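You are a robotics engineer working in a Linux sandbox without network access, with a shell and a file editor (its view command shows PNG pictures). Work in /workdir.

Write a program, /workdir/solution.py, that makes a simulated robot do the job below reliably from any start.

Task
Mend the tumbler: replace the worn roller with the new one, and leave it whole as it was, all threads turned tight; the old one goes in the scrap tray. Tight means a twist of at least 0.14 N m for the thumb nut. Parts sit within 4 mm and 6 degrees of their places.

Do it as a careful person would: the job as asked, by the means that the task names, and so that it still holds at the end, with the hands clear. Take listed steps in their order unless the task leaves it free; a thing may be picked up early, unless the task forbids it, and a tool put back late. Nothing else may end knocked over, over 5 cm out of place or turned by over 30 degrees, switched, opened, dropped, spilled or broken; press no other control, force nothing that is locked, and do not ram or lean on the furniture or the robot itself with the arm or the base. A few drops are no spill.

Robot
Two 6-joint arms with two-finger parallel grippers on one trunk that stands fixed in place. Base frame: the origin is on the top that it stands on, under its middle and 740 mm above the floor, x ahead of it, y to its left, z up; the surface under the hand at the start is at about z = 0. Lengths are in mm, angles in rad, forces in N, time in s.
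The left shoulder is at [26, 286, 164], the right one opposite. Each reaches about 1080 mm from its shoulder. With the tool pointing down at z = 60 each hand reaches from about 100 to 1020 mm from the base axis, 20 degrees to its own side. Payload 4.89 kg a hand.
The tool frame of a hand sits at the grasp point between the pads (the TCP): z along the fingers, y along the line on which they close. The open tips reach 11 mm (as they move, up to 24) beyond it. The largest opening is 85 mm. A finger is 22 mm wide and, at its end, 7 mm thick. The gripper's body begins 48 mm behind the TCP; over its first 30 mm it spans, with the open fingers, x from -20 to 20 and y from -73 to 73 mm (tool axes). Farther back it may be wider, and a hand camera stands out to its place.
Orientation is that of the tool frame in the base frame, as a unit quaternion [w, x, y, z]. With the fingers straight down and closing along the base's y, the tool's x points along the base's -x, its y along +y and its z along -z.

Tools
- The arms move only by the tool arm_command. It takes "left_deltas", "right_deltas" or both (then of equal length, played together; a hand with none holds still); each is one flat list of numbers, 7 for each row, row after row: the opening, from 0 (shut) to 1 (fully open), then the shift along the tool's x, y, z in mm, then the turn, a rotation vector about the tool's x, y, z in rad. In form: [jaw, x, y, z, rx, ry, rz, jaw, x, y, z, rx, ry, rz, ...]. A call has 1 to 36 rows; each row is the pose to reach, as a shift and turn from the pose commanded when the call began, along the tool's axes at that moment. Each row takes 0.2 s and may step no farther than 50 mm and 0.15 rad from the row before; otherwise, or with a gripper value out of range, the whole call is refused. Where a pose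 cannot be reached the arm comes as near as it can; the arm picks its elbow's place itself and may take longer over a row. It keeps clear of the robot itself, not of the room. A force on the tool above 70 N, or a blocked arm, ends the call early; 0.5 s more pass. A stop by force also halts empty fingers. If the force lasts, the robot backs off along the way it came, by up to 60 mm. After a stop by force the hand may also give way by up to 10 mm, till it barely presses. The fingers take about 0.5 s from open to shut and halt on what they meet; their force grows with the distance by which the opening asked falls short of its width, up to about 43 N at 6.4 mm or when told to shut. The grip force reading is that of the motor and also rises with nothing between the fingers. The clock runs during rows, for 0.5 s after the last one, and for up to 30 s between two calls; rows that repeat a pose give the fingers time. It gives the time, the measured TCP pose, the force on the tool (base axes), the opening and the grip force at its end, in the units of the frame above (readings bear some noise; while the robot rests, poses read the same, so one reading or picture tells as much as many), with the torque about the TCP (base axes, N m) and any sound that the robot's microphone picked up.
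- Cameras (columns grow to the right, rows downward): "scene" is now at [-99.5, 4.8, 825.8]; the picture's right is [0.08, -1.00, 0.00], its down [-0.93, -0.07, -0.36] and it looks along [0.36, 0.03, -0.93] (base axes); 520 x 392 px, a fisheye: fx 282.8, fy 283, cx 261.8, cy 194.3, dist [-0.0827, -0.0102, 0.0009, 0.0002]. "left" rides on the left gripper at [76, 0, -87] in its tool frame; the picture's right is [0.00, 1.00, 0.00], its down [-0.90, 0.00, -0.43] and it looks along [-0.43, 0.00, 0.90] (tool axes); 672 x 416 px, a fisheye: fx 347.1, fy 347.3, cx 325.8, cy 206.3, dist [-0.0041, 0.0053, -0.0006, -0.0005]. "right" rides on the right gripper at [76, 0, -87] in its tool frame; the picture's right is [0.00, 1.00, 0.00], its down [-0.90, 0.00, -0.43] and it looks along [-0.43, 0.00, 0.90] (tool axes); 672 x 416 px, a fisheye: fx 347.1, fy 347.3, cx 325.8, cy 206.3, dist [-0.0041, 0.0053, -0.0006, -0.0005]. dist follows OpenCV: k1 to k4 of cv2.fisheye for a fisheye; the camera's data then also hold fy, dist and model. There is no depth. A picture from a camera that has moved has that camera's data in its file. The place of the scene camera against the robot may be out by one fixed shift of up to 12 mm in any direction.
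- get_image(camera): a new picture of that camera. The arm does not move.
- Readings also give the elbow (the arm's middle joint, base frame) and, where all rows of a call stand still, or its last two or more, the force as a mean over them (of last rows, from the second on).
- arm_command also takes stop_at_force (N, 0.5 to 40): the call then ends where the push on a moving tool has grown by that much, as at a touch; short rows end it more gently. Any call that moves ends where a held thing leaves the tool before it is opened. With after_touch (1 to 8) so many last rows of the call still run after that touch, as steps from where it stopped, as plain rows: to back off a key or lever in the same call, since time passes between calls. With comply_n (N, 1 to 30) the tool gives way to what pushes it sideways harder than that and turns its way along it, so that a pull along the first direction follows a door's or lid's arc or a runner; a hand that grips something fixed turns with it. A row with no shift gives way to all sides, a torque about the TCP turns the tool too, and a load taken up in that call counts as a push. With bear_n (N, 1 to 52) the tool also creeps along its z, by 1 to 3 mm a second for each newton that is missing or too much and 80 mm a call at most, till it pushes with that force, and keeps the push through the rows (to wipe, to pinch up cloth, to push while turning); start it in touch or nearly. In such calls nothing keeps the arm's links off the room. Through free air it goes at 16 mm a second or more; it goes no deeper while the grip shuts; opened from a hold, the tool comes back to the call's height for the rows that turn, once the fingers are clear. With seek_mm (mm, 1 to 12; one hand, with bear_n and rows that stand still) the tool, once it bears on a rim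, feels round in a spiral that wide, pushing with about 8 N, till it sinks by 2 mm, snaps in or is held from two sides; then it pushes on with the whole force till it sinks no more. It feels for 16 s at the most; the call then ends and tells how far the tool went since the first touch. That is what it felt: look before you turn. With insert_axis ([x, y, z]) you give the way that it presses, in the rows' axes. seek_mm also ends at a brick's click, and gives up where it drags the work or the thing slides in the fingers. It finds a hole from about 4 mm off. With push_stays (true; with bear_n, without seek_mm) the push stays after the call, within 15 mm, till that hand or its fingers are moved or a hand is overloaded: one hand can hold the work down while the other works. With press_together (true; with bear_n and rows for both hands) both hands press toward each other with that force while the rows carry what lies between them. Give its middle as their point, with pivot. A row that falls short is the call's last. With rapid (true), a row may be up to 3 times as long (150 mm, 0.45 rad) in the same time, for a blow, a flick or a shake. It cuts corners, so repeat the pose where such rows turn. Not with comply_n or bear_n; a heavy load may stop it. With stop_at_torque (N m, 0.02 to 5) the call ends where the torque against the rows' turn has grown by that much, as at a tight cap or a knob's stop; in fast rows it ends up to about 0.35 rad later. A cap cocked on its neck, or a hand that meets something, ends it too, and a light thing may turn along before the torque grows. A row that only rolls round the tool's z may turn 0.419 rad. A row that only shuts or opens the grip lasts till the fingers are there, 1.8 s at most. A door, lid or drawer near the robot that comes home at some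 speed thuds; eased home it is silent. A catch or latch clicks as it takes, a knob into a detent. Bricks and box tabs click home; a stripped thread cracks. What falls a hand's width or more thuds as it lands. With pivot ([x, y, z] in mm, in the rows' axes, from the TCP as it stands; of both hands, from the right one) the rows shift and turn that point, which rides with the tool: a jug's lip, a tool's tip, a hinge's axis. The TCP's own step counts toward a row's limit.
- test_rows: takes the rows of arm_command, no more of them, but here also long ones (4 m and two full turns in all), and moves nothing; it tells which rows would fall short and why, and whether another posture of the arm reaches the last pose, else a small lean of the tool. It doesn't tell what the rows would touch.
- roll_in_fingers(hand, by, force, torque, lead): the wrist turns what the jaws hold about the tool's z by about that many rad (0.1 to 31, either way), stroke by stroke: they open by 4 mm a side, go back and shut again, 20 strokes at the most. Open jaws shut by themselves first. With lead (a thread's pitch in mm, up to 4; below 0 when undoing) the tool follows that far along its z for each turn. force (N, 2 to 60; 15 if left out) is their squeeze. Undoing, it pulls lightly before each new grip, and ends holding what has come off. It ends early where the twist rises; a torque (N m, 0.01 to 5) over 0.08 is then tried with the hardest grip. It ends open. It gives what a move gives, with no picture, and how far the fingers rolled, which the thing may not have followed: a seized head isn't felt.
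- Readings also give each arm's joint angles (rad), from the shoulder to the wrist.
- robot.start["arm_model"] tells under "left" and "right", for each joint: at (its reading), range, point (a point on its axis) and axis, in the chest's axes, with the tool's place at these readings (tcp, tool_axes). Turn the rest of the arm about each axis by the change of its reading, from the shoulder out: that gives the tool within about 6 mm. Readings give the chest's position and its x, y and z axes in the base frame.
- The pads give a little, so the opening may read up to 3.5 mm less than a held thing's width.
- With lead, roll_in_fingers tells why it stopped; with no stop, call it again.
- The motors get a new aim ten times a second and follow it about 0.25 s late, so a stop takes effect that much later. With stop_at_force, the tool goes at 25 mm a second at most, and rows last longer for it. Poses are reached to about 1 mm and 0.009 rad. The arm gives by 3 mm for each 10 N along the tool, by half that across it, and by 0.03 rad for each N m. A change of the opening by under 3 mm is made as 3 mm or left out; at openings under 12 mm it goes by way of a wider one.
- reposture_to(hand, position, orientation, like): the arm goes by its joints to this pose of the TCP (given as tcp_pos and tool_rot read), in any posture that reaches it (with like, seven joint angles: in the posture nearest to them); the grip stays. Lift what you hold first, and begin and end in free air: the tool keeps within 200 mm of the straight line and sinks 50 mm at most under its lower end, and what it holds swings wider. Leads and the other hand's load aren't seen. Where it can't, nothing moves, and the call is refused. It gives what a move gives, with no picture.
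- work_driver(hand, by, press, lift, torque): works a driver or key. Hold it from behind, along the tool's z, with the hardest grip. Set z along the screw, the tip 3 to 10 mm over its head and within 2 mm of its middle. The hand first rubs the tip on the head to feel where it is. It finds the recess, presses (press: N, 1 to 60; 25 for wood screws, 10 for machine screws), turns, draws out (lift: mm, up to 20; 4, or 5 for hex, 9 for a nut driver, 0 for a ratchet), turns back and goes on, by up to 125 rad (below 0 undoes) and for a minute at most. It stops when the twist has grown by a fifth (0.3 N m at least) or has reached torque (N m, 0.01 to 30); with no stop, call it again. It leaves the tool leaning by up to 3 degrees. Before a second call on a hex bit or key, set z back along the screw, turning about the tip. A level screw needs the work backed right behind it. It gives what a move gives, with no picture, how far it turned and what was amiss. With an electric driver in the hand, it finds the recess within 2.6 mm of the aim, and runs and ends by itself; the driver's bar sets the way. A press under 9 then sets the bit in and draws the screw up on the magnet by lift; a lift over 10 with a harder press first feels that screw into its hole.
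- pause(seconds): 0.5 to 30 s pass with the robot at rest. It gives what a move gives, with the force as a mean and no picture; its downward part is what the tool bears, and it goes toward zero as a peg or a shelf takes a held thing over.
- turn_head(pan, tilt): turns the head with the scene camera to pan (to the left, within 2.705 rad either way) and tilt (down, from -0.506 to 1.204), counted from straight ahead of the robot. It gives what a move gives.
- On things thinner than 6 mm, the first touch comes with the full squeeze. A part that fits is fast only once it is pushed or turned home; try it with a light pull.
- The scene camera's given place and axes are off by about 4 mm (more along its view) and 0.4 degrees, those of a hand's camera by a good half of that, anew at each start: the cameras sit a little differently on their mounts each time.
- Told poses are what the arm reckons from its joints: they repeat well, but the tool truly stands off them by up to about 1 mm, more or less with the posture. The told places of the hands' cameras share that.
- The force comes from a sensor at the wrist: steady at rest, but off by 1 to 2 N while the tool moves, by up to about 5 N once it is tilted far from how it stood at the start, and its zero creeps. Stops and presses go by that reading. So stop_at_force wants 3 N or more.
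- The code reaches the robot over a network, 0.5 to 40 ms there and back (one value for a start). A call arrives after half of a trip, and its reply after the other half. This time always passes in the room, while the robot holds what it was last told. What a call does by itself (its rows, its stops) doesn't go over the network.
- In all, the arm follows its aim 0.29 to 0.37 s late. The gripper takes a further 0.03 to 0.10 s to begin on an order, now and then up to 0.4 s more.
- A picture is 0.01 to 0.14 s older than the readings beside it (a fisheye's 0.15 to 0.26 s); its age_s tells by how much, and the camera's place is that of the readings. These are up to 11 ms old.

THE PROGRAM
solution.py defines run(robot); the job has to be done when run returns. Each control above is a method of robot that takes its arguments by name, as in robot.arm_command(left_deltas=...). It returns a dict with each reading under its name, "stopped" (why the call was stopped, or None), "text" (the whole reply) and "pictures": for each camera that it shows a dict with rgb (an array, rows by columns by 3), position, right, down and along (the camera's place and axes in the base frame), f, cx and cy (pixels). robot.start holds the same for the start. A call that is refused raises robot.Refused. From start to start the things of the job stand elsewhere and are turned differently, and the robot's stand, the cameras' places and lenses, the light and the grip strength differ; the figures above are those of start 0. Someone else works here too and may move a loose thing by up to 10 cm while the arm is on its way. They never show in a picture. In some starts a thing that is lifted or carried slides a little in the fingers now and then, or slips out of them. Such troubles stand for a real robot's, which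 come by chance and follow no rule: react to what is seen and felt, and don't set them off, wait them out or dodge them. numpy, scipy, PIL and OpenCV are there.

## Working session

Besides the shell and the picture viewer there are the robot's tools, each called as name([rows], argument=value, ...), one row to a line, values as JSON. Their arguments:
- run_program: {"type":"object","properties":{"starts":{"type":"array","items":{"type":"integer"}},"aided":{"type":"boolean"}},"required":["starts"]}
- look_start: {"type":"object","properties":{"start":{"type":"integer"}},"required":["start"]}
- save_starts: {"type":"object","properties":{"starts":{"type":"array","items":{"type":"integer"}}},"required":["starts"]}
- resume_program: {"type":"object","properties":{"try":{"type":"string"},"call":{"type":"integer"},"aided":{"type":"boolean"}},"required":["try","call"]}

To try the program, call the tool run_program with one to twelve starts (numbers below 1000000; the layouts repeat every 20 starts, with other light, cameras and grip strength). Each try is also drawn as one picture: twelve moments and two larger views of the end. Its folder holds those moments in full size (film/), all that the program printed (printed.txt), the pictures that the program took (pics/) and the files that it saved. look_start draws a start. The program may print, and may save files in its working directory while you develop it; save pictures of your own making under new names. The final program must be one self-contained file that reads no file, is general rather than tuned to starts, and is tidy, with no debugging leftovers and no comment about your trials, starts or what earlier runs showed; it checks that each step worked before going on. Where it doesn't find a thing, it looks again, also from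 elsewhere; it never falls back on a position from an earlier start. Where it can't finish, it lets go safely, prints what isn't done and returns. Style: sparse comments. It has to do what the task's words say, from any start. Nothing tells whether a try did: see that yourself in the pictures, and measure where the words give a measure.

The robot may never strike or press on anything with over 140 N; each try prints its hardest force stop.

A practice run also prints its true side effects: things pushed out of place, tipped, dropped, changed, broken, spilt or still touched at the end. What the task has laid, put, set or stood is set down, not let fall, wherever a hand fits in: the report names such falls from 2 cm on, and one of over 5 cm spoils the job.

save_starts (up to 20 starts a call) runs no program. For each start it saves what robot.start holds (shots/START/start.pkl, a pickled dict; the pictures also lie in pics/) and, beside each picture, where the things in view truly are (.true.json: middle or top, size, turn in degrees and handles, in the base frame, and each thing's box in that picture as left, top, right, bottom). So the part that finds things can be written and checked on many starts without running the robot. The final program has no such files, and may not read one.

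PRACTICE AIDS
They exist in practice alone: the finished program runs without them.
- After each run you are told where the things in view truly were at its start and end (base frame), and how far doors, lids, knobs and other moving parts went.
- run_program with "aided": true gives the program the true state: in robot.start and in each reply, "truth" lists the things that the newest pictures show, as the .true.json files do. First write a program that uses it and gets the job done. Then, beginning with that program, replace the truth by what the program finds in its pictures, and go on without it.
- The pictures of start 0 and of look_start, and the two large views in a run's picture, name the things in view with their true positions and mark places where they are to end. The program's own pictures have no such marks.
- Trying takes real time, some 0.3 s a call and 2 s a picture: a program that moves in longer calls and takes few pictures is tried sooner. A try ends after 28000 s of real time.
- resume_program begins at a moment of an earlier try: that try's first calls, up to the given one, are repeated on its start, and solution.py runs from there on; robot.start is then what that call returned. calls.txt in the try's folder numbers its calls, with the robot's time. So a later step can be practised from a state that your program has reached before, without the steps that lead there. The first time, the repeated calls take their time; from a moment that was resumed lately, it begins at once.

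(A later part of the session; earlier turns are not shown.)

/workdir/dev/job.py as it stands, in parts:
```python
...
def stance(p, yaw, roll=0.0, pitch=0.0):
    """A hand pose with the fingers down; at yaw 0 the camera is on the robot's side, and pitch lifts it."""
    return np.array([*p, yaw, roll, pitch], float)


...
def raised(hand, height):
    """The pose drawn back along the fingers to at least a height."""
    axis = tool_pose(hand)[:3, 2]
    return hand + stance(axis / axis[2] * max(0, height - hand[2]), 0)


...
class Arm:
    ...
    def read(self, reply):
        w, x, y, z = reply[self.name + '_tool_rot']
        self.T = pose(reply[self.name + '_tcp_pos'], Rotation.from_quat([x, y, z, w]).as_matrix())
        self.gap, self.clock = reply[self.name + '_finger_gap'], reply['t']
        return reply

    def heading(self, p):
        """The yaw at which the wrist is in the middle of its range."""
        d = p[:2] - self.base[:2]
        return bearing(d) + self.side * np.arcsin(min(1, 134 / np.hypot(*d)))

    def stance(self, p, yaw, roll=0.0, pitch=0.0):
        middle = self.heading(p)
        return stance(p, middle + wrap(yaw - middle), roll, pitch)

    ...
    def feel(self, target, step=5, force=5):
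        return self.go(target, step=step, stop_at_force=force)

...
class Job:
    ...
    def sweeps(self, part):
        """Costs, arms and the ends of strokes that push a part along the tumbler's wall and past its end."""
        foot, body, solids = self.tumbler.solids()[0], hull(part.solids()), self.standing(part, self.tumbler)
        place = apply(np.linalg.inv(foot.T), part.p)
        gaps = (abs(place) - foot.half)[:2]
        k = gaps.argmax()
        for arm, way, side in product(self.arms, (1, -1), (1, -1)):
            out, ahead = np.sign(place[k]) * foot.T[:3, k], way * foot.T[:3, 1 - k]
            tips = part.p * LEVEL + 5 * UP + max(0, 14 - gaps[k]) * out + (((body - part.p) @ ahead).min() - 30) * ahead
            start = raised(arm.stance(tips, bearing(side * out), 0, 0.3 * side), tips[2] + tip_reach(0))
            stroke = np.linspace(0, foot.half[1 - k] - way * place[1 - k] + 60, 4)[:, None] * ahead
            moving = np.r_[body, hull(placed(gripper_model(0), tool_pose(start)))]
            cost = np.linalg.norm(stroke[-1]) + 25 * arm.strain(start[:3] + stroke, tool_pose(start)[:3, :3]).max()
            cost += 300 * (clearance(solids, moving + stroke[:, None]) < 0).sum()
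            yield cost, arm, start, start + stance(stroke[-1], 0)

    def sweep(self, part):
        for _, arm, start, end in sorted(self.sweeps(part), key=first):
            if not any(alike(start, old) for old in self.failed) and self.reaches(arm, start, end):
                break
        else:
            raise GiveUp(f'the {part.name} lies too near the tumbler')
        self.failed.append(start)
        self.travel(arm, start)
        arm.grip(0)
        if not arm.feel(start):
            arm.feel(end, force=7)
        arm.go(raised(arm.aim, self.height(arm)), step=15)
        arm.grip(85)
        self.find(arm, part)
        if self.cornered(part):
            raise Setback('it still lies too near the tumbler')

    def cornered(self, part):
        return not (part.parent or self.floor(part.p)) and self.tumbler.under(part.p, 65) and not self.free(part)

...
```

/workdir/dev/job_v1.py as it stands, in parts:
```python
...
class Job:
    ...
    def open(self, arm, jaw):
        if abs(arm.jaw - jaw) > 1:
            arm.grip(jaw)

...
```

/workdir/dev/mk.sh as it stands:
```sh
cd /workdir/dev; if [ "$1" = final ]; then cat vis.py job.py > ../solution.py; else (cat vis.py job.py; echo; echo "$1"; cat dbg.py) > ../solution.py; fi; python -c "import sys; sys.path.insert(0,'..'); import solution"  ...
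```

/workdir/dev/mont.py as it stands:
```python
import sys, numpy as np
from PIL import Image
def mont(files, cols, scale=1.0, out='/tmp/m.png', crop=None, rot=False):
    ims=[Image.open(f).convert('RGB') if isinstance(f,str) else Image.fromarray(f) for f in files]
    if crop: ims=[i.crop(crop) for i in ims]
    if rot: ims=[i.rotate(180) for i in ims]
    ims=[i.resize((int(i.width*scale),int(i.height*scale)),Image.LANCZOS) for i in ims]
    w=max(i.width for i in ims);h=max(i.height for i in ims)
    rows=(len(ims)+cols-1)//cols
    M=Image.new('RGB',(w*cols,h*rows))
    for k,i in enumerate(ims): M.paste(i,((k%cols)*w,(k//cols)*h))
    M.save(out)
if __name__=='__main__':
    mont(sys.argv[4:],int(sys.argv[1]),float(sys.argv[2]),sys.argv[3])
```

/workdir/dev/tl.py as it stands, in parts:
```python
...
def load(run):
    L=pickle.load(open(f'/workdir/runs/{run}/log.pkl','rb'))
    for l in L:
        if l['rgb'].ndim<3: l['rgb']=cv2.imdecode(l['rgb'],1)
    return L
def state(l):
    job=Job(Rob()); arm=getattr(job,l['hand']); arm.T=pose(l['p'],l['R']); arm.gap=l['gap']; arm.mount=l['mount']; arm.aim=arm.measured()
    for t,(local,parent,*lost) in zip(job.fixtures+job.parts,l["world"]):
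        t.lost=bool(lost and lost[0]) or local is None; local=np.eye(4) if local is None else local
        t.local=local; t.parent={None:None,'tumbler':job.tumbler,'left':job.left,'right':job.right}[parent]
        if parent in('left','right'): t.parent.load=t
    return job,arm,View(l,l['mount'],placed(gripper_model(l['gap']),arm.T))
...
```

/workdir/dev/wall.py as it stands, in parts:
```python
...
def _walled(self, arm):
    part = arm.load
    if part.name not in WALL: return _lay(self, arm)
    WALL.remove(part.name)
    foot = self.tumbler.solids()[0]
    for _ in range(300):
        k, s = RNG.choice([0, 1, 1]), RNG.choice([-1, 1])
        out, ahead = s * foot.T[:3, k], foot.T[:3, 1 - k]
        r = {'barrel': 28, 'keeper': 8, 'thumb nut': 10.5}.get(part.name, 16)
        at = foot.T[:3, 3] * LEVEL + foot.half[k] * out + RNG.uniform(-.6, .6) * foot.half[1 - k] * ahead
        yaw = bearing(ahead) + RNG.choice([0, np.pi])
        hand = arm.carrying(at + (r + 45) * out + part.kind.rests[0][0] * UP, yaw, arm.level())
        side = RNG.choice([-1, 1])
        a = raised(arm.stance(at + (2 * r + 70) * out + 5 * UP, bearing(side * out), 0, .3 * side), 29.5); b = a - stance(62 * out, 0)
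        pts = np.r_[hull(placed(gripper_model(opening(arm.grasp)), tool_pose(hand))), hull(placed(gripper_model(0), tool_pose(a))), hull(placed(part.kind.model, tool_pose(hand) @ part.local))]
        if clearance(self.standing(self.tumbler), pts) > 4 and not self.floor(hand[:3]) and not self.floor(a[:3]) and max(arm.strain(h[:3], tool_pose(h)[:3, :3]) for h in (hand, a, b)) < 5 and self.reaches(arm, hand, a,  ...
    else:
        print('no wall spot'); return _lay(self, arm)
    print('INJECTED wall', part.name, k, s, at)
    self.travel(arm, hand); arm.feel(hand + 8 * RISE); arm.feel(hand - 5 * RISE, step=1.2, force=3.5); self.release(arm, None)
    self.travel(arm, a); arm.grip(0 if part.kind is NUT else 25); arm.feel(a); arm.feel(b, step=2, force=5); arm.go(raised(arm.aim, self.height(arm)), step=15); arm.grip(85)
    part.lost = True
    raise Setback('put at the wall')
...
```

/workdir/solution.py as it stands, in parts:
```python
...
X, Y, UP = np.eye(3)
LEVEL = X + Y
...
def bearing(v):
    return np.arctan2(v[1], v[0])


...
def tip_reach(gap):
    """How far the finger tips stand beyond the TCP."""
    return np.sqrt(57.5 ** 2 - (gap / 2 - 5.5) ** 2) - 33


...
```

run_program(starts=[0,3,6,8,12,15], aided=true)

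```text
start 0: the program ran to its end; ended at 204 s after 92 calls; force stops 0; side effects: none; picture: runs/024_start0/film.png
truly, at the start (base frame, mm): rock tumbler base middle [397.0, -76.0, 51.0], turned -136.0 degrees; black idle roller middle [416.0, -89.0, 70.0], turned -136.0 degrees; new roller middle [219.0, 15.0, 12.0], turned -86.0 degrees; bearing keeper middle [445.0, -29.0, 83.0], turned -135.0 degrees; bearing keeper middle [357.0, -116.0, 83.0], turned -136.0 degrees; tumbler barrel middle [401.0, -73.0, 101.0], turned -136.0 degrees; thumb nut middle [445.0, -29.0, 97.0], turned -136.0 degrees; thumb nut middle [357.0, -116.0, 97.0], turned -136.0 degrees; worn roller middle [382.0, -60.0, 70.0], turned -136.0 degrees; scrap tray top [401.0, 165.0, 4.0], turned -90.0 degrees; leaflet middle [620.0, -50.0, 133.0], turned -90.0 degrees; purple amethyst sprig middle [488.0, -490.0, 36.0], turned -90.0 degrees; orange carnelian sprig middle [427.0, -490.0, 36.0], turned -90.0 degrees; scrap tray middle [401.0, 165.0, 14.0], turned -90.0 degrees; red garnet sprig middle [488.0, -550.0, 36.0], turned -90.0 degrees; orange carnelian sprig middle [366.0, -490.0, 36.0], turned -90.0 degrees
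truly, at the end (base frame, mm): rock tumbler base middle [397.0, -76.0, 51.0], turned -136.0 degrees; black idle roller middle [416.0, -89.0, 70.0], turned -136.0 degrees; new roller middle [219.0, 15.0, 12.0], turned -86.0 degrees; bearing keeper middle [445.0, -29.0, 83.0], turned -135.0 degrees; bearing keeper middle [357.0, -116.0, 83.0], turned -136.0 degrees; tumbler barrel middle [322.0, -32.0, 27.0], turned -133.0 degrees; thumb nut middle [445.0, -29.0, 97.0], turned -136.0 degrees; thumb nut middle [357.0, -116.0, 97.0], turned -136.0 degrees; worn roller middle [382.0, -60.0, 70.0], turned -135.0 degrees; scrap tray top [401.0, 165.0, 4.0], turned -90.0 degrees; orange carnelian sprig middle [427.0, -490.0, 36.0], turned -90.0 degrees; orange carnelian sprig middle [366.0, -490.0, 36.0], turned -90.0 degrees; purple amethyst sprig middle [488.0, -490.0, 36.0], turned -90.0 degrees; green aventurine sprig middle [305.0, -490.0, 36.0], turned -90.0 degrees; green aventurine sprig middle [427.0, -550.0, 36.0], turned -90.0 degrees; yellow citrine sprig middle [366.0, -550.0, 36.0], turned -90.0 degrees
remove barrel: put at the wall; Stopped: the barrel lies too near the tumbler. Not done: sweep barrel,

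start 3: the program ran to its end; ended at 159 s after 79 calls; force stops 0; side effects: none; picture: runs/024_start3/film.png
truly, at the start (base frame, mm): rock tumbler base middle [278.0, -74.0, 51.0], turned -98.0 degrees; black idle roller middle [301.0, -73.0, 70.0], turned -98.0 degrees; new roller middle [78.0, 143.0, 12.0], turned 85.0 degrees; bearing keeper middle [287.0, -8.0, 83.0], turned -98.0 degrees; bearing keeper middle [271.0, -131.0, 83.0], turned -98.0 degrees; tumbler barrel middle [279.0, -69.0, 101.0], turned -98.0 degrees; thumb nut middle [287.0, -8.0, 97.0], turned -98.0 degrees; thumb nut middle [271.0, -131.0, 97.0], turned -98.0 degrees; worn roller middle [257.0, -71.0, 70.0], turned -98.0 degrees; scrap tray top [401.0, 165.0, 4.0], turned -90.0 degrees; leaflet middle [581.0, -61.0, 133.0], turned -87.0 degrees; scrap tray middle [401.0, 165.0, 14.0], turned -90.0 degrees; steel parts tray middle [351.0, -295.0, 7.0], turned -90.0 degrees; purple amethyst sprig middle [488.0, -490.0, 36.0], turned -90.0 degrees; orange carnelian sprig middle [427.0, -490.0, 36.0], turned -90.0 degrees
truly, at the end (base frame, mm): rock tumbler base middle [278.0, -74.0, 51.0], turned -98.0 degrees; black idle roller middle [301.0, -73.0, 70.0], turned -98.0 degrees; new roller middle [78.0, 143.0, 12.0], turned 85.0 degrees; bearing keeper middle [287.0, -8.0, 83.0], turned -98.0 degrees; bearing keeper middle [271.0, -131.0, 83.0], turned -98.0 degrees; tumbler barrel middle [186.0, -115.0, 27.0], turned 83.0 degrees; thumb nut middle [287.0, -8.0, 97.0], turned -98.0 degrees; thumb nut middle [271.0, -131.0, 97.0], turned -98.0 degrees; worn roller middle [257.0, -71.0, 70.0], turned -98.0 degrees; scrap tray top [401.0, 165.0, 4.0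], turned -90.0 degrees; orange carnelian sprig middle [427.0, -490.0, 36.0], turned -90.0 degrees; orange carnelian sprig middle [366.0, -490.0, 36.0], turned -90.0 degrees; purple amethyst sprig middle [488.0, -490.0, 36.0], turned -90.0 degrees; green aventurine sprig middle [305.0, -490.0, 36.0], turned -90.0 degrees; green aventurine sprig middle [427.0, -550.0, 36.0], turned -90.0 degrees; yellow citrine sprig middle [366.0, -550.0, 36.0], turned -90.0 degrees
remove barrel: put at the wall; Stopped: the barrel lies too near the tumbler. Not done: sweep barrel,

start 6: the program ran to its end; ended at 173 s after 80 calls; force stops 0; side effects: none; picture: runs/024_start6/film.png
truly, at the start (base frame, mm): rock tumbler base middle [415.0, -70.0, 51.0], turned -101.0 degrees; black idle roller middle [438.0, -69.0, 70.0], turned -101.0 degrees; new roller middle [205.0, 118.0, 12.0], turned -102.0 degrees; bearing keeper middle [428.0, -4.0, 83.0], turned -101.0 degrees; bearing keeper middle [404.0, -126.0, 83.0], turned -101.0 degrees; tumbler barrel middle [416.0, -65.0, 101.0], turned -101.0 degrees; thumb nut middle [428.0, -4.0, 97.0], turned -101.0 degrees; thumb nut middle [404.0, -126.0, 97.0], turned -101.0 degrees; worn roller middle [394.0, -65.0, 70.0], turned -101.0 degrees; scrap tray top [401.0, 165.0, 4.0], turned -90.0 degrees; leaflet middle [602.0, -81.0, 133.0], turned -91.0 degrees; purple amethyst sprig middle [488.0, -490.0, 36.0], turned -90.0 degrees; scrap tray middle [401.0, 165.0, 14.0], turned -90.0 degrees; orange carnelian sprig middle [427.0, -490.0, 36.0], turned -90.0 degrees; steel parts tray middle [351.0, -295.0, 7.0], turned -90.0 degrees; red garnet sprig middle [488.0, -550.0, 36.0], turned -90.0 degrees
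truly, at the end (base frame, mm): rock tumbler base middle [415.0, -70.0, 51.0], turned -101.0 degrees; black idle roller middle [438.0, -69.0, 70.0], turned -101.0 degrees; new roller middle [205.0, 118.0, 12.0], turned -102.0 degrees; bearing keeper middle [428.0, -4.0, 83.0], turned -101.0 degrees; bearing keeper middle [404.0, -126.0, 83.0], turned -101.0 degrees; tumbler barrel middle [321.0, -99.0, 27.0], turned -101.0 degrees; thumb nut middle [428.0, -4.0, 97.0], turned -101.0 degrees; thumb nut middle [404.0, -126.0, 97.0], turned -101.0 degrees; worn roller middle [394.0, -65.0, 70.0], turned -101.0 degrees; scrap tray top [401.0, 165.0, 4.0], turned -90.0 degrees; orange carnelian sprig middle [427.0, -490.0, 36.0], turned -90.0 degrees; orange carnelian sprig middle [366.0, -490.0, 36.0], turned -90.0 degrees; purple amethyst sprig middle [488.0, -490.0, 36.0], turned -90.0 degrees; green aventurine sprig middle [305.0, -490.0, 36.0], turned -90.0 degrees; green aventurine sprig middle [427.0, -550.0, 36.0], turned -90.0 degrees; yellow citrine sprig middle [366.0, -550.0, 36.0], turned -90.0 degrees
remove barrel: put at the wall; Stopped: the barrel lies too near the tumbler. Not done: sweep barrel,

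start 8: the program ran to its end; ended at 173 s after 82 calls; force stops 0; side effects: none; picture: runs/024_start8/film.png
truly, at the start (base frame, mm): rock tumbler base middle [417.0, -61.0, 51.0], turned -81.0 degrees; black idle roller middle [438.0, -53.0, 70.0], turned -81.0 degrees; new roller middle [226.0, 224.0, 12.0], turned -83.0 degrees; bearing keeper middle [406.0, 5.0, 83.0], turned -81.0 degrees; bearing keeper middle [426.0, -117.0, 83.0], turned -81.0 degrees; tumbler barrel middle [416.0, -56.0, 101.0], turned -81.0 degrees; thumb nut middle [406.0, 5.0, 97.0], turned -81.0 degrees; thumb nut middle [426.0, -117.0, 97.0], turned -81.0 degrees; worn roller middle [395.0, -64.0, 70.0], turned -81.0 degrees; scrap tray top [401.0, 165.0, 4.0], turned -90.0 degrees; leaflet middle [615.0, -39.0, 133.0], turned -89.0 degrees; scrap tray middle [401.0, 165.0, 14.0], turned -90.0 degrees; purple amethyst sprig middle [488.0, -490.0, 36.0], turned -90.0 degrees; orange carnelian sprig middle [427.0, -490.0, 36.0], turned -90.0 degrees; steel parts tray middle [351.0, -295.0, 7.0], turned -90.0 degrees; roller cradle middle [281.0, 155.0, 13.0], turned -90.0 degrees
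truly, at the end (base frame, mm): rock tumbler base middle [417.0, -61.0, 51.0], turned -81.0 degrees; black idle roller middle [438.0, -53.0, 70.0], turned -81.0 degrees; new roller middle [226.0, 224.0, 12.0], turned -83.0 degrees; bearing keeper middle [406.0, 5.0, 83.0], turned -81.0 degrees; bearing keeper middle [426.0, -117.0, 83.0], turned -81.0 degrees; tumbler barrel middle [330.0, -57.0, 27.0], turned 99.0 degrees; thumb nut middle [406.0, 5.0, 97.0], turned -81.0 degrees; thumb nut middle [426.0, -117.0, 97.0], turned -81.0 degrees; worn roller middle [395.0, -64.0, 70.0], turned -81.0 degrees; scrap tray top [401.0, 165.0, 4.0], turned -90.0 degrees; orange carnelian sprig middle [427.0, -490.0, 36.0], turned -90.0 degrees; orange carnelian sprig middle [366.0, -490.0, 36.0], turned -90.0 degrees; purple amethyst sprig middle [488.0, -490.0, 36.0], turned -90.0 degrees; green aventurine sprig middle [305.0, -490.0, 36.0], turned -90.0 degrees; green aventurine sprig middle [427.0, -550.0, 36.0], turned -90.0 degrees; yellow citrine sprig middle [366.0, -550.0, 36.0], turned -90.0 degrees
remove barrel: put at the wall; Stopped: the barrel lies too near the tumbler. Not done: sweep barrel,

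start 12: the program ran to its end; ended at 190 s after 148 calls; force stops 0; side effects: none; picture: runs/024_start12/film.png
truly, at the start (base frame, mm): rock tumbler base middle [140.0, -16.0, 51.0], turned -78.0 degrees; black idle roller middle [160.0, -7.0, 70.0], turned -78.0 degrees; new roller middle [220.0, 191.0, 16.0], turned -22.0 degrees; bearing keeper middle [126.0, 49.0, 83.0], turned -78.0 degrees; bearing keeper middle [152.0, -72.0, 83.0], turned -78.0 degrees; tumbler barrel middle [139.0, -11.0, 101.0], turned -78.0 degrees; thumb nut middle [152.0, -72.0, 97.0], turned -78.0 degrees; worn roller middle [118.0, -21.0, 70.0], turned -78.0 degrees; scrap tray top [368.0, -14.0, 4.0], turned 82.0 degrees; leaflet middle [542.0, -21.0, 133.0], turned -91.0 degrees; scrap tray middle [368.0, -14.0, 14.0], turned 82.0 degrees; steel parts tray middle [301.0, -295.0, 7.0], turned -90.0 degrees; purple amethyst sprig middle [438.0, -490.0, 36.0], turned -90.0 degrees; orange carnelian sprig middle [377.0, -490.0, 36.0], turned -90.0 degrees
truly, at the end (base frame, mm): rock tumbler base middle [140.0, -16.0, 51.0], turned -78.0 degrees; black idle roller middle [161.0, -7.0, 70.0], turned -78.0 degrees; new roller middle [220.0, 191.0, 16.0], turned -22.0 degrees; bearing keeper middle [126.0, 49.0, 83.0], turned -78.0 degrees; bearing keeper middle [152.0, -72.0, 83.0], turned -78.0 degrees; tumbler barrel middle [216.0, 50.0, 27.0], turned -78.0 degrees; thumb nut middle [126.0, 49.0, 97.0], turned -78.0 degrees; thumb nut middle [152.0, -72.0, 97.0], turned -78.0 degrees; worn roller middle [118.0, -21.0, 70.0], turned -78.0 degrees; scrap tray top [368.0, -14.0, 4.0], turned 82.0 degrees; purple amethyst sprig middle [438.0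, -490.0, 36.0], turned -90.0 degrees; orange carnelian sprig middle [377.0, -490.0, 36.0], turned -90.0 degrees; orange carnelian sprig middle [316.0, -490.0, 36.0], turned -90.0 degrees; red garnet sprig middle [438.0, -550.0, 36.0], turned -90.0 degrees; green aventurine sprig middle [377.0, -550.0, 36.0], turned -90.0 degrees; yellow citrine sprig middle [316.0, -550.0, 36.0], turned -90.0 degrees
remove barrel: put at the wall; Stopped: the barrel lies too near the tumbler. Not done: sweep barrel,

start 15: the program ran to its end; ended at 191 s after 86 calls; force stops 0; side effects: none; picture: runs/024_start15/film.png
truly, at the start (base frame, mm): rock tumbler base middle [233.0, -74.0, 51.0], turned -106.0 degrees; black idle roller middle [256.0, -75.0, 70.0], turned -106.0 degrees; new roller middle [166.0, 135.0, 12.0], turned -21.0 degrees; bearing keeper middle [251.0, -9.0, 83.0], turned -106.0 degrees; bearing keeper middle [218.0, -129.0, 83.0], turned -106.0 degrees; tumbler barrel middle [235.0, -69.0, 101.0], turned -106.0 degrees; thumb nut middle [251.0, -9.0, 97.0], turned -106.0 degrees; thumb nut middle [218.0, -128.0, 97.0], turned -106.0 degrees; worn roller middle [212.0, -67.0, 70.0], turned -106.0 degrees; scrap tray top [401.0, 165.0, 4.0], turned -90.0 degrees; leaflet middle [600.0, -48.0, 133.0], turned -94.0 degrees; scrap tray middle [401.0, 165.0, 14.0], turned -90.0 degrees; steel parts tray middle [351.0, -295.0, 7.0], turned -90.0 degrees; purple amethyst sprig middle [488.0, -490.0, 36.0], turned -90.0 degrees; orange carnelian sprig middle [427.0, -490.0, 36.0], turned -90.0 degrees; orange carnelian sprig middle [366.0, -490.0, 36.0], turned -90.0 degrees
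truly, at the end (base frame, mm): rock tumbler base middle [233.0, -74.0, 51.0], turned -106.0 degrees; black idle roller middle [256.0, -75.0, 70.0], turned -106.0 degrees; new roller middle [166.0, 135.0, 12.0], turned -21.0 degrees; bearing keeper middle [251.0, -9.0, 83.0], turned -106.0 degrees; bearing keeper middle [218.0, -129.0, 83.0], turned -106.0 degrees; tumbler barrel middle [291.0, 44.0, 27.0], turned 164.0 degrees; thumb nut middle [251.0, -9.0, 97.0], turned -106.0 degrees; thumb nut middle [218.0, -128.0, 97.0], turned -106.0 degrees; worn roller middle [212.0, -67.0, 70.0], turned -106.0 degrees; scrap tray top [401.0, 165.0, 4.0], turned -90.0 degrees; orange carnelian sprig middle [427.0, -490.0, 36.0], turned -90.0 degrees; orange carnelian sprig middle [366.0, -490.0, 36.0], turned -90.0 degrees; purple amethyst sprig middle [488.0, -490.0, 36.0], turned -90.0 degrees; green aventurine sprig middle [305.0, -490.0, 36.0], turned -90.0 degrees; green aventurine sprig middle [427.0, -550.0, 36.0], turned -90.0 degrees; yellow citrine sprig middle [366.0, -550.0, 36.0], turned -90.0 degrees
remove barrel: put at the wall; Stopped: the barrel lies too near the tumbler. Not done: sweep barrel,
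```

```bash
cd /workdir/runs; tail -12 024_start3/out.txt | cut -c1-200; tail -14 024_start3/calls.txt | cut -c1-260
```

```text
  release at [ 145.1 -100.7   30.1]
remove barrel: put at the wall
121 == locate barrel
  121 #12 sight barrel False q [0.14, 0.32, 0.31, 0.08, 0.07] [ 145.1 -100.7   30.1] err [-41.9   5.3   2.1] 0 tilt 0/73
  128 #13 sight barrel True q [0.18, 0.74, '..', 9, 0.74] [ 187.1 -106.6   28. ] err [ 0.1 -0.6  0. ] 0 tilt 0/73
128 == sweep barrel
   143 r [188.2 -43.   29.6] f [ 0.6  0.8 -2. ] gap 0.0 | row 4 (right): the force on the tool changed 
  150 #14 sight barrel True q [0.76, 0.74] [ 185.3 -115.2   28. ] err [-0.7 -0.2  1. ] 0 tilt 0/68
sweep barrel: it still lies too near the tumbler
150 == sweep barrel
156 == sweep barrel
Stopped: the barrel lies too near the tumbler. Not done: sweep barrel, remove thumb nut, remove thumb nut, remove keeper, remove keeper, remove worn roller, remove worn roller, install new roller, ins
66 142.7 s arm_command
67 145.3 s arm_command
68 146.7 s arm_command
69 146.7 s test_rows
70 149.6 s arm_command
71 149.6 s get_image
72 152.4 s pause
73 155.6 s arm_command
74 155.7 s test_rows
75 155.7 s test_rows
76 155.7 s test_rows
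77 155.8 s test_rows
78 157.2 s arm_command
79 158.6 s arm_command
```

```bash
cd /workdir/runs; for s in 0 6 8 12 15; do echo $s; sed -n '/== sweep/,$p' 024_start$s/out.txt | grep -v "==\|Stopped" | cut -c1-130; done; cd ../dev; cat > t22.py <<'E'
from tl import *
run,i=sys.argv[1].split(':'); L=load(run); job,arm,v=state(L[int(i)])
for p in job.parts:
    if job.cornered(p):
        print(p.name,p.p)
        for c,a,s,e in sorted(job.sweeps(p),key=first): print('%.0f'%c,a.name,s,e[:2],'head %.2f'%a.heading(s))
E
python t22.py 024_start3:14
```

```text
0
   149 r [369.3  28.5  29.2] f [ 0.4  0.4 -1.3] gap 0.0 | row 7 (right): the force on the tool changed 
  153 #13 sight barrel True q [0.19, 0.15, '..', 9, 0.63] [324.8 -27.3  28. ] err [-0.2  0.7  1. ] 0 tilt 0/67
sweep barrel: it still lies too near the tumbler
   169 r [364.8  23.7  29.9] f [ 0.7  0.3 -0.5] gap 0.0 | row 4 (right): the force on the tool changed 
  176 #14 sight barrel True q [0.61, 0.61] [319.9 -32.5  28. ] err [-0.1  0.5  1. ] 1 tilt 0/67
sweep barrel: it still lies too near the tumbler
   189 r [265.4 -75.9  28.7] f [-0.1  1.3 -0.7] gap 0.0 | row 3 (right): the force on the tool changed 
  196 #15 sight barrel True q [0.65, 0.64] [321.6 -31.3  28. ] err [-0.4  0.7  1. ] 1 tilt 0/67
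sweep barrel: it still lies too near the tumbler
6
   136 r [325.1 -29.7  29.8] f [ 1.4  0.4 -0.6] gap 0.0 | row 4 (right): the force on the tool changed 
  144 #13 sight barrel True q [0.72, 0.71] [ 319.4 -102.4   28. ] err [-0.6 -0.4  1. ] -0 tilt 0/67
sweep barrel: it still lies too near the tumbler
   158 r [ 298.8 -166.2   29. ] f [0.7 0.1 0.3] gap 0.0 | row 3 (right): the force on the tool changed 
  166 #14 sight barrel True q [0.69, 0.67] [320.6 -99.2  28. ] err [-0.4 -0.2  1. ] -0 tilt 0/67
sweep barrel: it still lies too near the tumbler
8
   139 r [ 331.4 -119.6   29.6] f [0.  0.8 0.6] gap 0.0 | row 4 (right): the force on the tool changed 
  146 #14 sight barrel True q [0.71, 0.7] [328.7 -50.   28. ] err [0.7 0.  1. ] -0 tilt 0/68
sweep barrel: it still lies too near the tumbler
   160 r [312.9   8.4  30.5] f [0.2 1.7 0.6] gap 0.0 | row 5 (right): the force on the tool changed 
  166 #15 sight barrel True q [0.74, 0.74] [330.5 -57.7  28. ] err [ 0.5 -0.7  1. ] -0 tilt 0/68
sweep barrel: it still lies too near the tumbler
12
   156 r [206.2 114.2  30.2] f [-0.7 -0.2  0.1] gap 0.0 | row 4 (right): the force on the tool changed 
  162 #13 sight barrel True q [0.74, 0.7] [216.7  45.5  28. ] err [-0.3 -0.5  1. ] 0 tilt 0/68
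sweep barrel: it still lies too near the tumbler
   176 r [237.1 -17.1  29.6] f [-1.2  0.   0. ] gap 0.0 | row 4 (right): the force on the tool changed 
  182 #14 sight barrel True q [0.71, 0.7] [216.2  49.4  28. ] err [ 0.2 -0.6  1. ] -1 tilt 0/68
sweep barrel: it still lies too near the tumbler
15
   157 r [227.1  70.   29.2] f [ 0.6 -0.7  0. ] gap 0.0 | row 3 (right): the force on the tool changed 
  163 #14 sight barrel True q [0.69, 0.68] [293.5  43.5  28. ] err [0.5 0.5 1. ] -1 tilt 0/67
sweep barrel: it still lies too near the tumbler
   177 r [361.1  32.   29.4] f [ 1.1 -0.7 -0.2] gap 0.0 | row 3 (right): the force on the tool changed 
  183 #15 sight barrel True q [0.69, 0.68] [290.8  44.   28. ] err [-0.2  0.   1. ] -1 tilt 0/67
sweep barrel: it still lies too near the tumbler
barrel [ 187.1  -106.61   28.03]
111 right [189.36 -34.17  29.26   3.01   0.     0.3 ] [ 174.45 -144.09] head 0.91
111 right [189.36 -34.17  29.26  -0.13   0.    -0.3 ] [ 174.45 -144.09] head 0.91
111 left [189.36 -34.17  29.26  -3.28   0.     0.3 ] [ 174.45 -144.09] head -1.01
111 left [189.36 -34.17  29.26  -0.13   0.    -0.3 ] [ 174.45 -144.09] head -1.01
199 right [ 169.99 -177.03   29.21    3.01    0.      0.3 ] [196.74  20.24] head 0.62
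199 right [ 169.99 -177.03   29.21   -0.13    0.     -0.3 ] [196.74  20.24] head 0.62
199 left [ 169.99 -177.03   29.21   -3.28    0.      0.3 ] [196.74  20.24] head -1.17
199 left [ 169.99 -177.03   29.21   -0.13    0.     -0.3 ] [196.74  20.24] head -1.17
```

View /workdir/runs/024_start6/film.png

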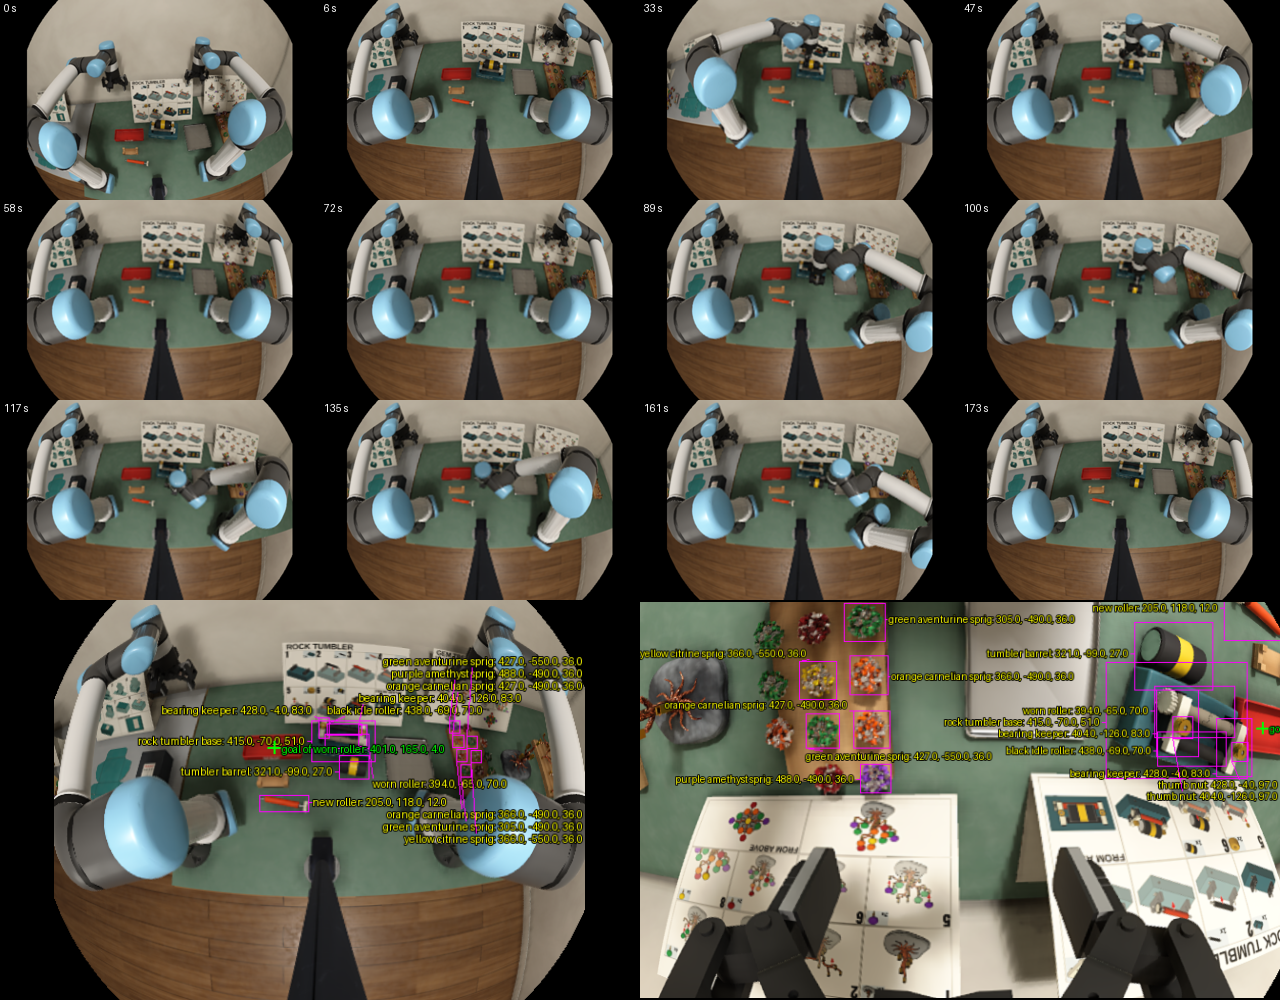

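```bash
cd /workdir/runs; grep -h -B3 -A3 "INJECTED wall" 024_start6/out.txt | cut -c1-150;  grep -h -A4 "INJECTED wall" 024_start{0,8,12,15}/out.txt | cut -c1-150; grep -rh "f \[" 00*/printed.txt 2>/dev/null | grep "gap 5[0-9]" | head -8 | cut -c1-160
```

```text
  75 #11 sight barrel True q [0.76] [  0.7  -0.2 101.9] err [0.2 0.2 0.7] -0 tilt 0/0
  #11 around barrel right [] yaw 1.37 [ 0.   3.1  0.   0.  55.6  0. ] err [0.2 0.2 0.7] -0 tilt 0/0
  took [-0.1 -0.   9.6] gap 50.5
INJECTED wall barrel 1 -1 [ 352.7 -102.7   -0. ]
   96 r [281.5 -88.6  39.6] f [-0.1  0.3 -2.5] gap 50.5 | row 8 (right): the force on the tool changed 
  release at [281.5 -88.6  30. ]
remove barrel: put at the wall
INJECTED wall barrel 1 -1 [359.9 -35.4   0. ]
   97 r [308.2  16.6  40. ] f [-0.2 -0.3 -1.6] gap 50.4 | row 7 (right): the force on the tool changed 
  release at [308.4  16.7  30.4]
remove barrel: put at the wall
121 == locate barrel
--
INJECTED wall barrel 1 -1 [359.9 -49.9   0. ]
   93 r [287.8 -60.8  39.7] f [-0.6  0.  -3.3] gap 49.9 | row 7 (right): the force on the tool changed 
  release at [287.9 -61.3  30.2]
remove barrel: put at the wall
117 == locate barrel
--
INJECTED wall barrel 1 1 [183.5  44.8   0. ]
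   103 r [254.5  59.6  40.1] f [ 0.  -0.7 -3. ] gap 50.0 | row 8 (right): the force on the tool changed 
  release at [254.5  59.4  30.3]
remove barrel: put at the wall
128 == locate barrel
--
INJECTED wall barrel 0 -1 [280.8  12.3   0. ]
   99 r [301.6  82.2  40.5] f [ 0.2 -0.3 -1.9] gap 50.0 | row 8 (right): the force on the tool changed 
  release at [301.5  82.2  30.9]
remove barrel: put at the wall
124 == locate barrel
barrel 17.9 [400.8 -73.5 110.9] f [ 1.2 -0.2  0.2] tq 0.04 gap 50.4 q7 -0.257  
barrel touch want 41.0 24.9 [ 395.4 -340.4   43.5] f [ 0.2 -0.6 -2.5] tq 0.02 gap 50.4 q7 -0.166 stopped in row 4 (right hand): the force on the tool changed by
barrel 18.9 [138.9 -11.6 110.7] f [-1.  -0.6  0. ] tq -0.02 gap 50.0 q7 -0.724  
barrel touch want 41.0 25.8 [ 345.7 -339.5   43.3] f [ 0.1 -0.5 -2.7] tq 0.0 gap 50.0 q7 -0.195 stopped in row 4 (right hand): the force on the tool changed by 
barrel 18.2 [363.1  -9.  110.5] f [ 0.  -0.6 -0.1] tq -0.03 gap 50.0 q7 -1.559  
barrel touch want 41.0 25.2 [ 397.2 -289.9   42.6] f [ 0.4 -0.1 -2.5] tq 0.01 gap 50.0 q7 -0.014 stopped in row 5 (right hand): the force on the tool changed by
barrel 17.4 [278.8 -69.9 111.2] f [-0.1 -0.9 -0.3] tq 0.07 gap 50.4 q7 -0.75  
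barrel touch want 41.0 23.8 [ 395.3 -340.7   43.1] f [ 1.  -0.6 -3.2] tq 0.01 gap 50.4 q7 -0.169 stopped in row 4 (right hand): the force on the tool changed by
```

```bash
cd /workdir/dev; python - <<'E'
j=open('job.py').read()
def rep(s,a,b):
    assert s.count(a)==1,(s.count(a),a); return s.replace(a,b)
j=rep(j,"""            tips = part.p * LEVEL + 5 * UP + max(0, 14 - gaps[k]) * out + (((body - part.p) @ ahead).min() - 30) * ahead
            start = raised(arm.stance(tips, bearing(side * out), 0, 0.3 * side), tips[2] + tip_reach(0))
""","""            tips = part.p + max(0, 14 - gaps[k]) * out + (((body - part.p) @ ahead).min() - 22) * ahead
            start = raised(arm.stance(tips, bearing(side * out), 0, 0.3 * side), 0.8 * tips[2] + tip_reach(0))
""")
j=rep(j,"arm.feel(end, force=7)","arm.feel(end, force=10)")
open('job.py','w').write(j)
w=open('wall.py').read()
w=rep(w,"+ 5 * UP, bearing(side * out), 0, .3 * side), 29.5)","+ 5 * UP, bearing(side * out), 0, .3 * side), 29.5 + 15 * (r > 20))")
w=rep(w,"force=5); arm.go","force=7); arm.go")
open('wall.py','w').write(w)
E
sh mk.sh "WALL=['barrel','thumb nut','thumb nut','keeper','keeper','worn roller']; TIME_LIMIT=1800"; cat wall.py >> ../solution.py; cd ..; python -c "import solution"
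```

```text
1301 ../solution.py
```

run_program(starts=[0,3,12,15], aided=true)

```text
start 0: the program ran to its end; ended at 1079 s after 264 calls; force stops 0; side effects: none; picture: runs/025_start0/film.png
truly, at the start (base frame, mm): rock tumbler base middle [397.0, -76.0, 51.0], turned -136.0 degrees; black idle roller middle [416.0, -89.0, 70.0], turned -136.0 degrees; new roller middle [219.0, 15.0, 12.0], turned -86.0 degrees; bearing keeper middle [445.0, -29.0, 83.0], turned -135.0 degrees; bearing keeper middle [357.0, -116.0, 83.0], turned -136.0 degrees; tumbler barrel middle [401.0, -73.0, 101.0], turned -136.0 degrees; thumb nut middle [445.0, -29.0, 97.0], turned -136.0 degrees; thumb nut middle [357.0, -116.0, 97.0], turned -136.0 degrees; worn roller middle [382.0, -60.0, 70.0], turned -136.0 degrees; scrap tray top [401.0, 165.0, 4.0], turned -90.0 degrees; leaflet middle [620.0, -50.0, 133.0], turned -90.0 degrees; purple amethyst sprig middle [488.0, -490.0, 36.0], turned -90.0 degrees; orange carnelian sprig middle [427.0, -490.0, 36.0], turned -90.0 degrees; scrap tray middle [401.0, 165.0, 14.0], turned -90.0 degrees; red garnet sprig middle [488.0, -550.0, 36.0], turned -90.0 degrees; orange carnelian sprig middle [366.0, -490.0, 36.0], turned -90.0 degrees
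truly, at the end (base frame, mm): rock tumbler base middle [397.0, -77.0, 51.0], turned -136.0 degrees; black idle roller middle [416.0, -89.0, 70.0], turned -136.0 degrees; new roller middle [219.0, 15.0, 12.0], turned -86.0 degrees; bearing keeper middle [445.0, -30.0, 83.0], turned -136.0 degrees; bearing keeper middle [456.0, 67.0, 8.0], turned 121.0 degrees; tumbler barrel middle [236.0, -119.0, 28.0], turned -132.0 degrees; thumb nut middle [498.0, 88.0, 6.0], turned -119.0 degrees; thumb nut middle [487.0, 106.0, 6.0], turned -70.0 degrees; worn roller middle [382.0, -61.0, 70.0], turned -136.0 degrees; scrap tray top [402.0, 180.0, 4.0], turned -85.0 degrees; orange carnelian sprig middle [427.0, -490.0, 36.0], turned -90.0 degrees; orange carnelian sprig middle [366.0, -490.0, 36.0], turned -90.0 degrees; purple amethyst sprig middle [488.0, -490.0, 36.0], turned -90.0 degrees; green aventurine sprig middle [305.0, -490.0, 36.0], turned -90.0 degrees; green aventurine sprig middle [427.0, -550.0, 36.0], turned -90.0 degrees; yellow citrine sprig middle [366.0, -550.0, 36.0], turned -90.0 degrees
remove barrel: put at the wall; remove thumb nut: put at the wall; remove thumb nut: put at the wall; remove keeper: put at the wall; Stopped: the keeper is nowhere to be seen. Not done: locate keeper, sw

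start 3: the program ran to its end; ended at 718 s after 170 calls; force stops 0; side effects: none; picture: runs/025_start3/film.png
truly, at the start (base frame, mm): rock tumbler base middle [278.0, -74.0, 51.0], turned -98.0 degrees; black idle roller middle [301.0, -73.0, 70.0], turned -98.0 degrees; new roller middle [78.0, 143.0, 12.0], turned 85.0 degrees; bearing keeper middle [287.0, -8.0, 83.0], turned -98.0 degrees; bearing keeper middle [271.0, -131.0, 83.0], turned -98.0 degrees; tumbler barrel middle [279.0, -69.0, 101.0], turned -98.0 degrees; thumb nut middle [287.0, -8.0, 97.0], turned -98.0 degrees; thumb nut middle [271.0, -131.0, 97.0], turned -98.0 degrees; worn roller middle [257.0, -71.0, 70.0], turned -98.0 degrees; scrap tray top [401.0, 165.0, 4.0], turned -90.0 degrees; leaflet middle [581.0, -61.0, 133.0], turned -87.0 degrees; scrap tray middle [401.0, 165.0, 14.0], turned -90.0 degrees; steel parts tray middle [351.0, -295.0, 7.0], turned -90.0 degrees; purple amethyst sprig middle [488.0, -490.0, 36.0], turned -90.0 degrees; orange carnelian sprig middle [427.0, -490.0, 36.0], turned -90.0 degrees
truly, at the end (base frame, mm): rock tumbler base middle [278.0, -75.0, 51.0], turned -98.0 degrees; black idle roller middle [300.0, -73.0, 70.0], turned -98.0 degrees; new roller middle [78.0, 143.0, 12.0], turned 85.0 degrees; bearing keeper middle [287.0, -8.0, 83.0], turned -98.0 degrees; bearing keeper middle [270.0, -131.0, 83.0], turned -98.0 degrees; tumbler barrel middle [174.0, -207.0, 27.0], turned -92.0 degrees; thumb nut middle [217.0, -36.0, 6.0], turned -38.0 degrees; thumb nut middle [234.0, 72.0, 6.0], turned -38.0 degrees; worn roller middle [256.0, -72.0, 70.0], turned -98.0 degrees; scrap tray top [401.0, 165.0, 4.0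], turned -90.0 degrees; orange carnelian sprig middle [427.0, -490.0, 36.0], turned -90.0 degrees; orange carnelian sprig middle [366.0, -490.0, 36.0], turned -90.0 degrees; purple amethyst sprig middle [488.0, -490.0, 36.0], turned -90.0 degrees; green aventurine sprig middle [305.0, -490.0, 36.0], turned -90.0 degrees; green aventurine sprig middle [427.0, -550.0, 36.0], turned -90.0 degrees; yellow citrine sprig middle [366.0, -550.0, 36.0], turned -90.0 degrees
remove barrel: put at the wall; remove thumb nut: put at the wall; remove thumb nut: put at the wall; Stopped: the thumb nut lies too near the tumbler. Not done: sweep thum

start 12: the program ran to its end; ended at 899 s after 274 calls; force stops 0; side effects: none; picture: runs/025_start12/film.png
truly, at the start (base frame, mm): rock tumbler base middle [140.0, -16.0, 51.0], turned -78.0 degrees; black idle roller middle [160.0, -7.0, 70.0], turned -78.0 degrees; new roller middle [220.0, 191.0, 16.0], turned -22.0 degrees; bearing keeper middle [126.0, 49.0, 83.0], turned -78.0 degrees; bearing keeper middle [152.0, -72.0, 83.0], turned -78.0 degrees; tumbler barrel middle [139.0, -11.0, 101.0], turned -78.0 degrees; thumb nut middle [152.0, -72.0, 97.0], turned -78.0 degrees; worn roller middle [118.0, -21.0, 70.0], turned -78.0 degrees; scrap tray top [368.0, -14.0, 4.0], turned 82.0 degrees; leaflet middle [542.0, -21.0, 133.0], turned -91.0 degrees; scrap tray middle [368.0, -14.0, 14.0], turned 82.0 degrees; steel parts tray middle [301.0, -295.0, 7.0], turned -90.0 degrees; purple amethyst sprig middle [438.0, -490.0, 36.0], turned -90.0 degrees; orange carnelian sprig middle [377.0, -490.0, 36.0], turned -90.0 degrees
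truly, at the end (base frame, mm): rock tumbler base middle [139.0, -17.0, 51.0], turned -78.0 degrees; black idle roller middle [159.0, -8.0, 70.0], turned -78.0 degrees; new roller middle [220.0, 191.0, 16.0], turned -22.0 degrees; bearing keeper middle [125.0, 49.0, 83.0], turned -78.0 degrees; bearing keeper middle [211.0, -138.0, 8.0], turned -19.0 degrees; tumbler barrel middle [259.0, -173.0, 27.0], turned 127.0 degrees; thumb nut middle [173.0, 133.0, 6.0], turned -167.0 degrees; thumb nut middle [171.0, 154.0, 6.0], turned -168.0 degrees; worn roller middle [117.0, -21.0, 70.0], turned -78.0 degrees; scrap tray top [368.0, -14.0, 4.0], turned 82.0 degrees; purple amethyst sprig middle [438.0, -490.0, 36.0], turned -90.0 degrees; orange carnelian sprig middle [377.0, -490.0, 36.0], turned -90.0 degrees; orange carnelian sprig middle [316.0, -490.0, 36.0], turned -90.0 degrees; red garnet sprig middle [438.0, -550.0, 36.0], turned -90.0 degrees; green aventurine sprig middle [377.0, -550.0, 36.0], turned -90.0 degrees; yellow citrine sprig middle [316.0, -550.0, 36.0], turned -90.0 degrees
remove barrel: put at the wall; remove thumb nut: put at the wall; remove thumb nut: put at the wall; remove keeper: put at the wall; Stopped: the keeper lies too near the tumbler. Not done: sweep keeper,

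start 15: the program ran to its end; ended at 1527 s after 745 calls; force stops 0; side effects: none; picture: runs/025_start15/film.png
truly, at the start (base frame, mm): rock tumbler base middle [233.0, -74.0, 51.0], turned -106.0 degrees; black idle roller middle [256.0, -75.0, 70.0], turned -106.0 degrees; new roller middle [166.0, 135.0, 12.0], turned -21.0 degrees; bearing keeper middle [251.0, -9.0, 83.0], turned -106.0 degrees; bearing keeper middle [218.0, -129.0, 83.0], turned -106.0 degrees; tumbler barrel middle [235.0, -69.0, 101.0], turned -106.0 degrees; thumb nut middle [251.0, -9.0, 97.0], turned -106.0 degrees; thumb nut middle [218.0, -128.0, 97.0], turned -106.0 degrees; worn roller middle [212.0, -67.0, 70.0], turned -106.0 degrees; scrap tray top [401.0, 165.0, 4.0], turned -90.0 degrees; leaflet middle [600.0, -48.0, 133.0], turned -94.0 degrees; scrap tray middle [401.0, 165.0, 14.0], turned -90.0 degrees; steel parts tray middle [351.0, -295.0, 7.0], turned -90.0 degrees; purple amethyst sprig middle [488.0, -490.0, 36.0], turned -90.0 degrees; orange carnelian sprig middle [427.0, -490.0, 36.0], turned -90.0 degrees; orange carnelian sprig middle [366.0, -490.0, 36.0], turned -90.0 degrees
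truly, at the end (base frame, mm): rock tumbler base middle [232.0, -74.0, 51.0], turned -106.0 degrees; black idle roller middle [255.0, -75.0, 70.0], turned -106.0 degrees; new roller middle [166.0, 135.0, 12.0], turned -21.0 degrees; bearing keeper middle [319.0, -290.0, 12.0], turned -90.0 degrees; bearing keeper middle [320.0, -239.0, 12.0], turned -90.0 degrees; tumbler barrel middle [401.0, -347.0, 31.0], turned 0.0 degrees; thumb nut middle [430.0, -292.0, 10.0], turned 59.0 degrees; thumb nut middle [425.0, -241.0, 10.0], turned -30.0 degrees; worn roller middle [406.0, 178.0, 16.0], turned -92.0 degrees; scrap tray top [407.0, 173.0, 4.0], turned -92.0 degrees; orange carnelian sprig middle [427.0, -490.0, 36.0], turned -90.0 degrees; orange carnelian sprig middle [366.0, -490.0, 36.0], turned -90.0 degrees; purple amethyst sprig middle [488.0, -490.0, 36.0], turned -90.0 degrees; green aventurine sprig middle [305.0, -490.0, 36.0], turned -90.0 degrees; green aventurine sprig middle [427.0, -550.0, 36.0], turned -90.0 degrees; yellow citrine sprig middle [366.0, -550.0, 36.0], turned -90.0 degrees
remove barrel: the fingers met something; remove barrel: the fingers met something; remove keeper: the fingers met something; remove keeper: the fingers met something; remove keeper: it does not keep still; The tumbler is mended.
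```

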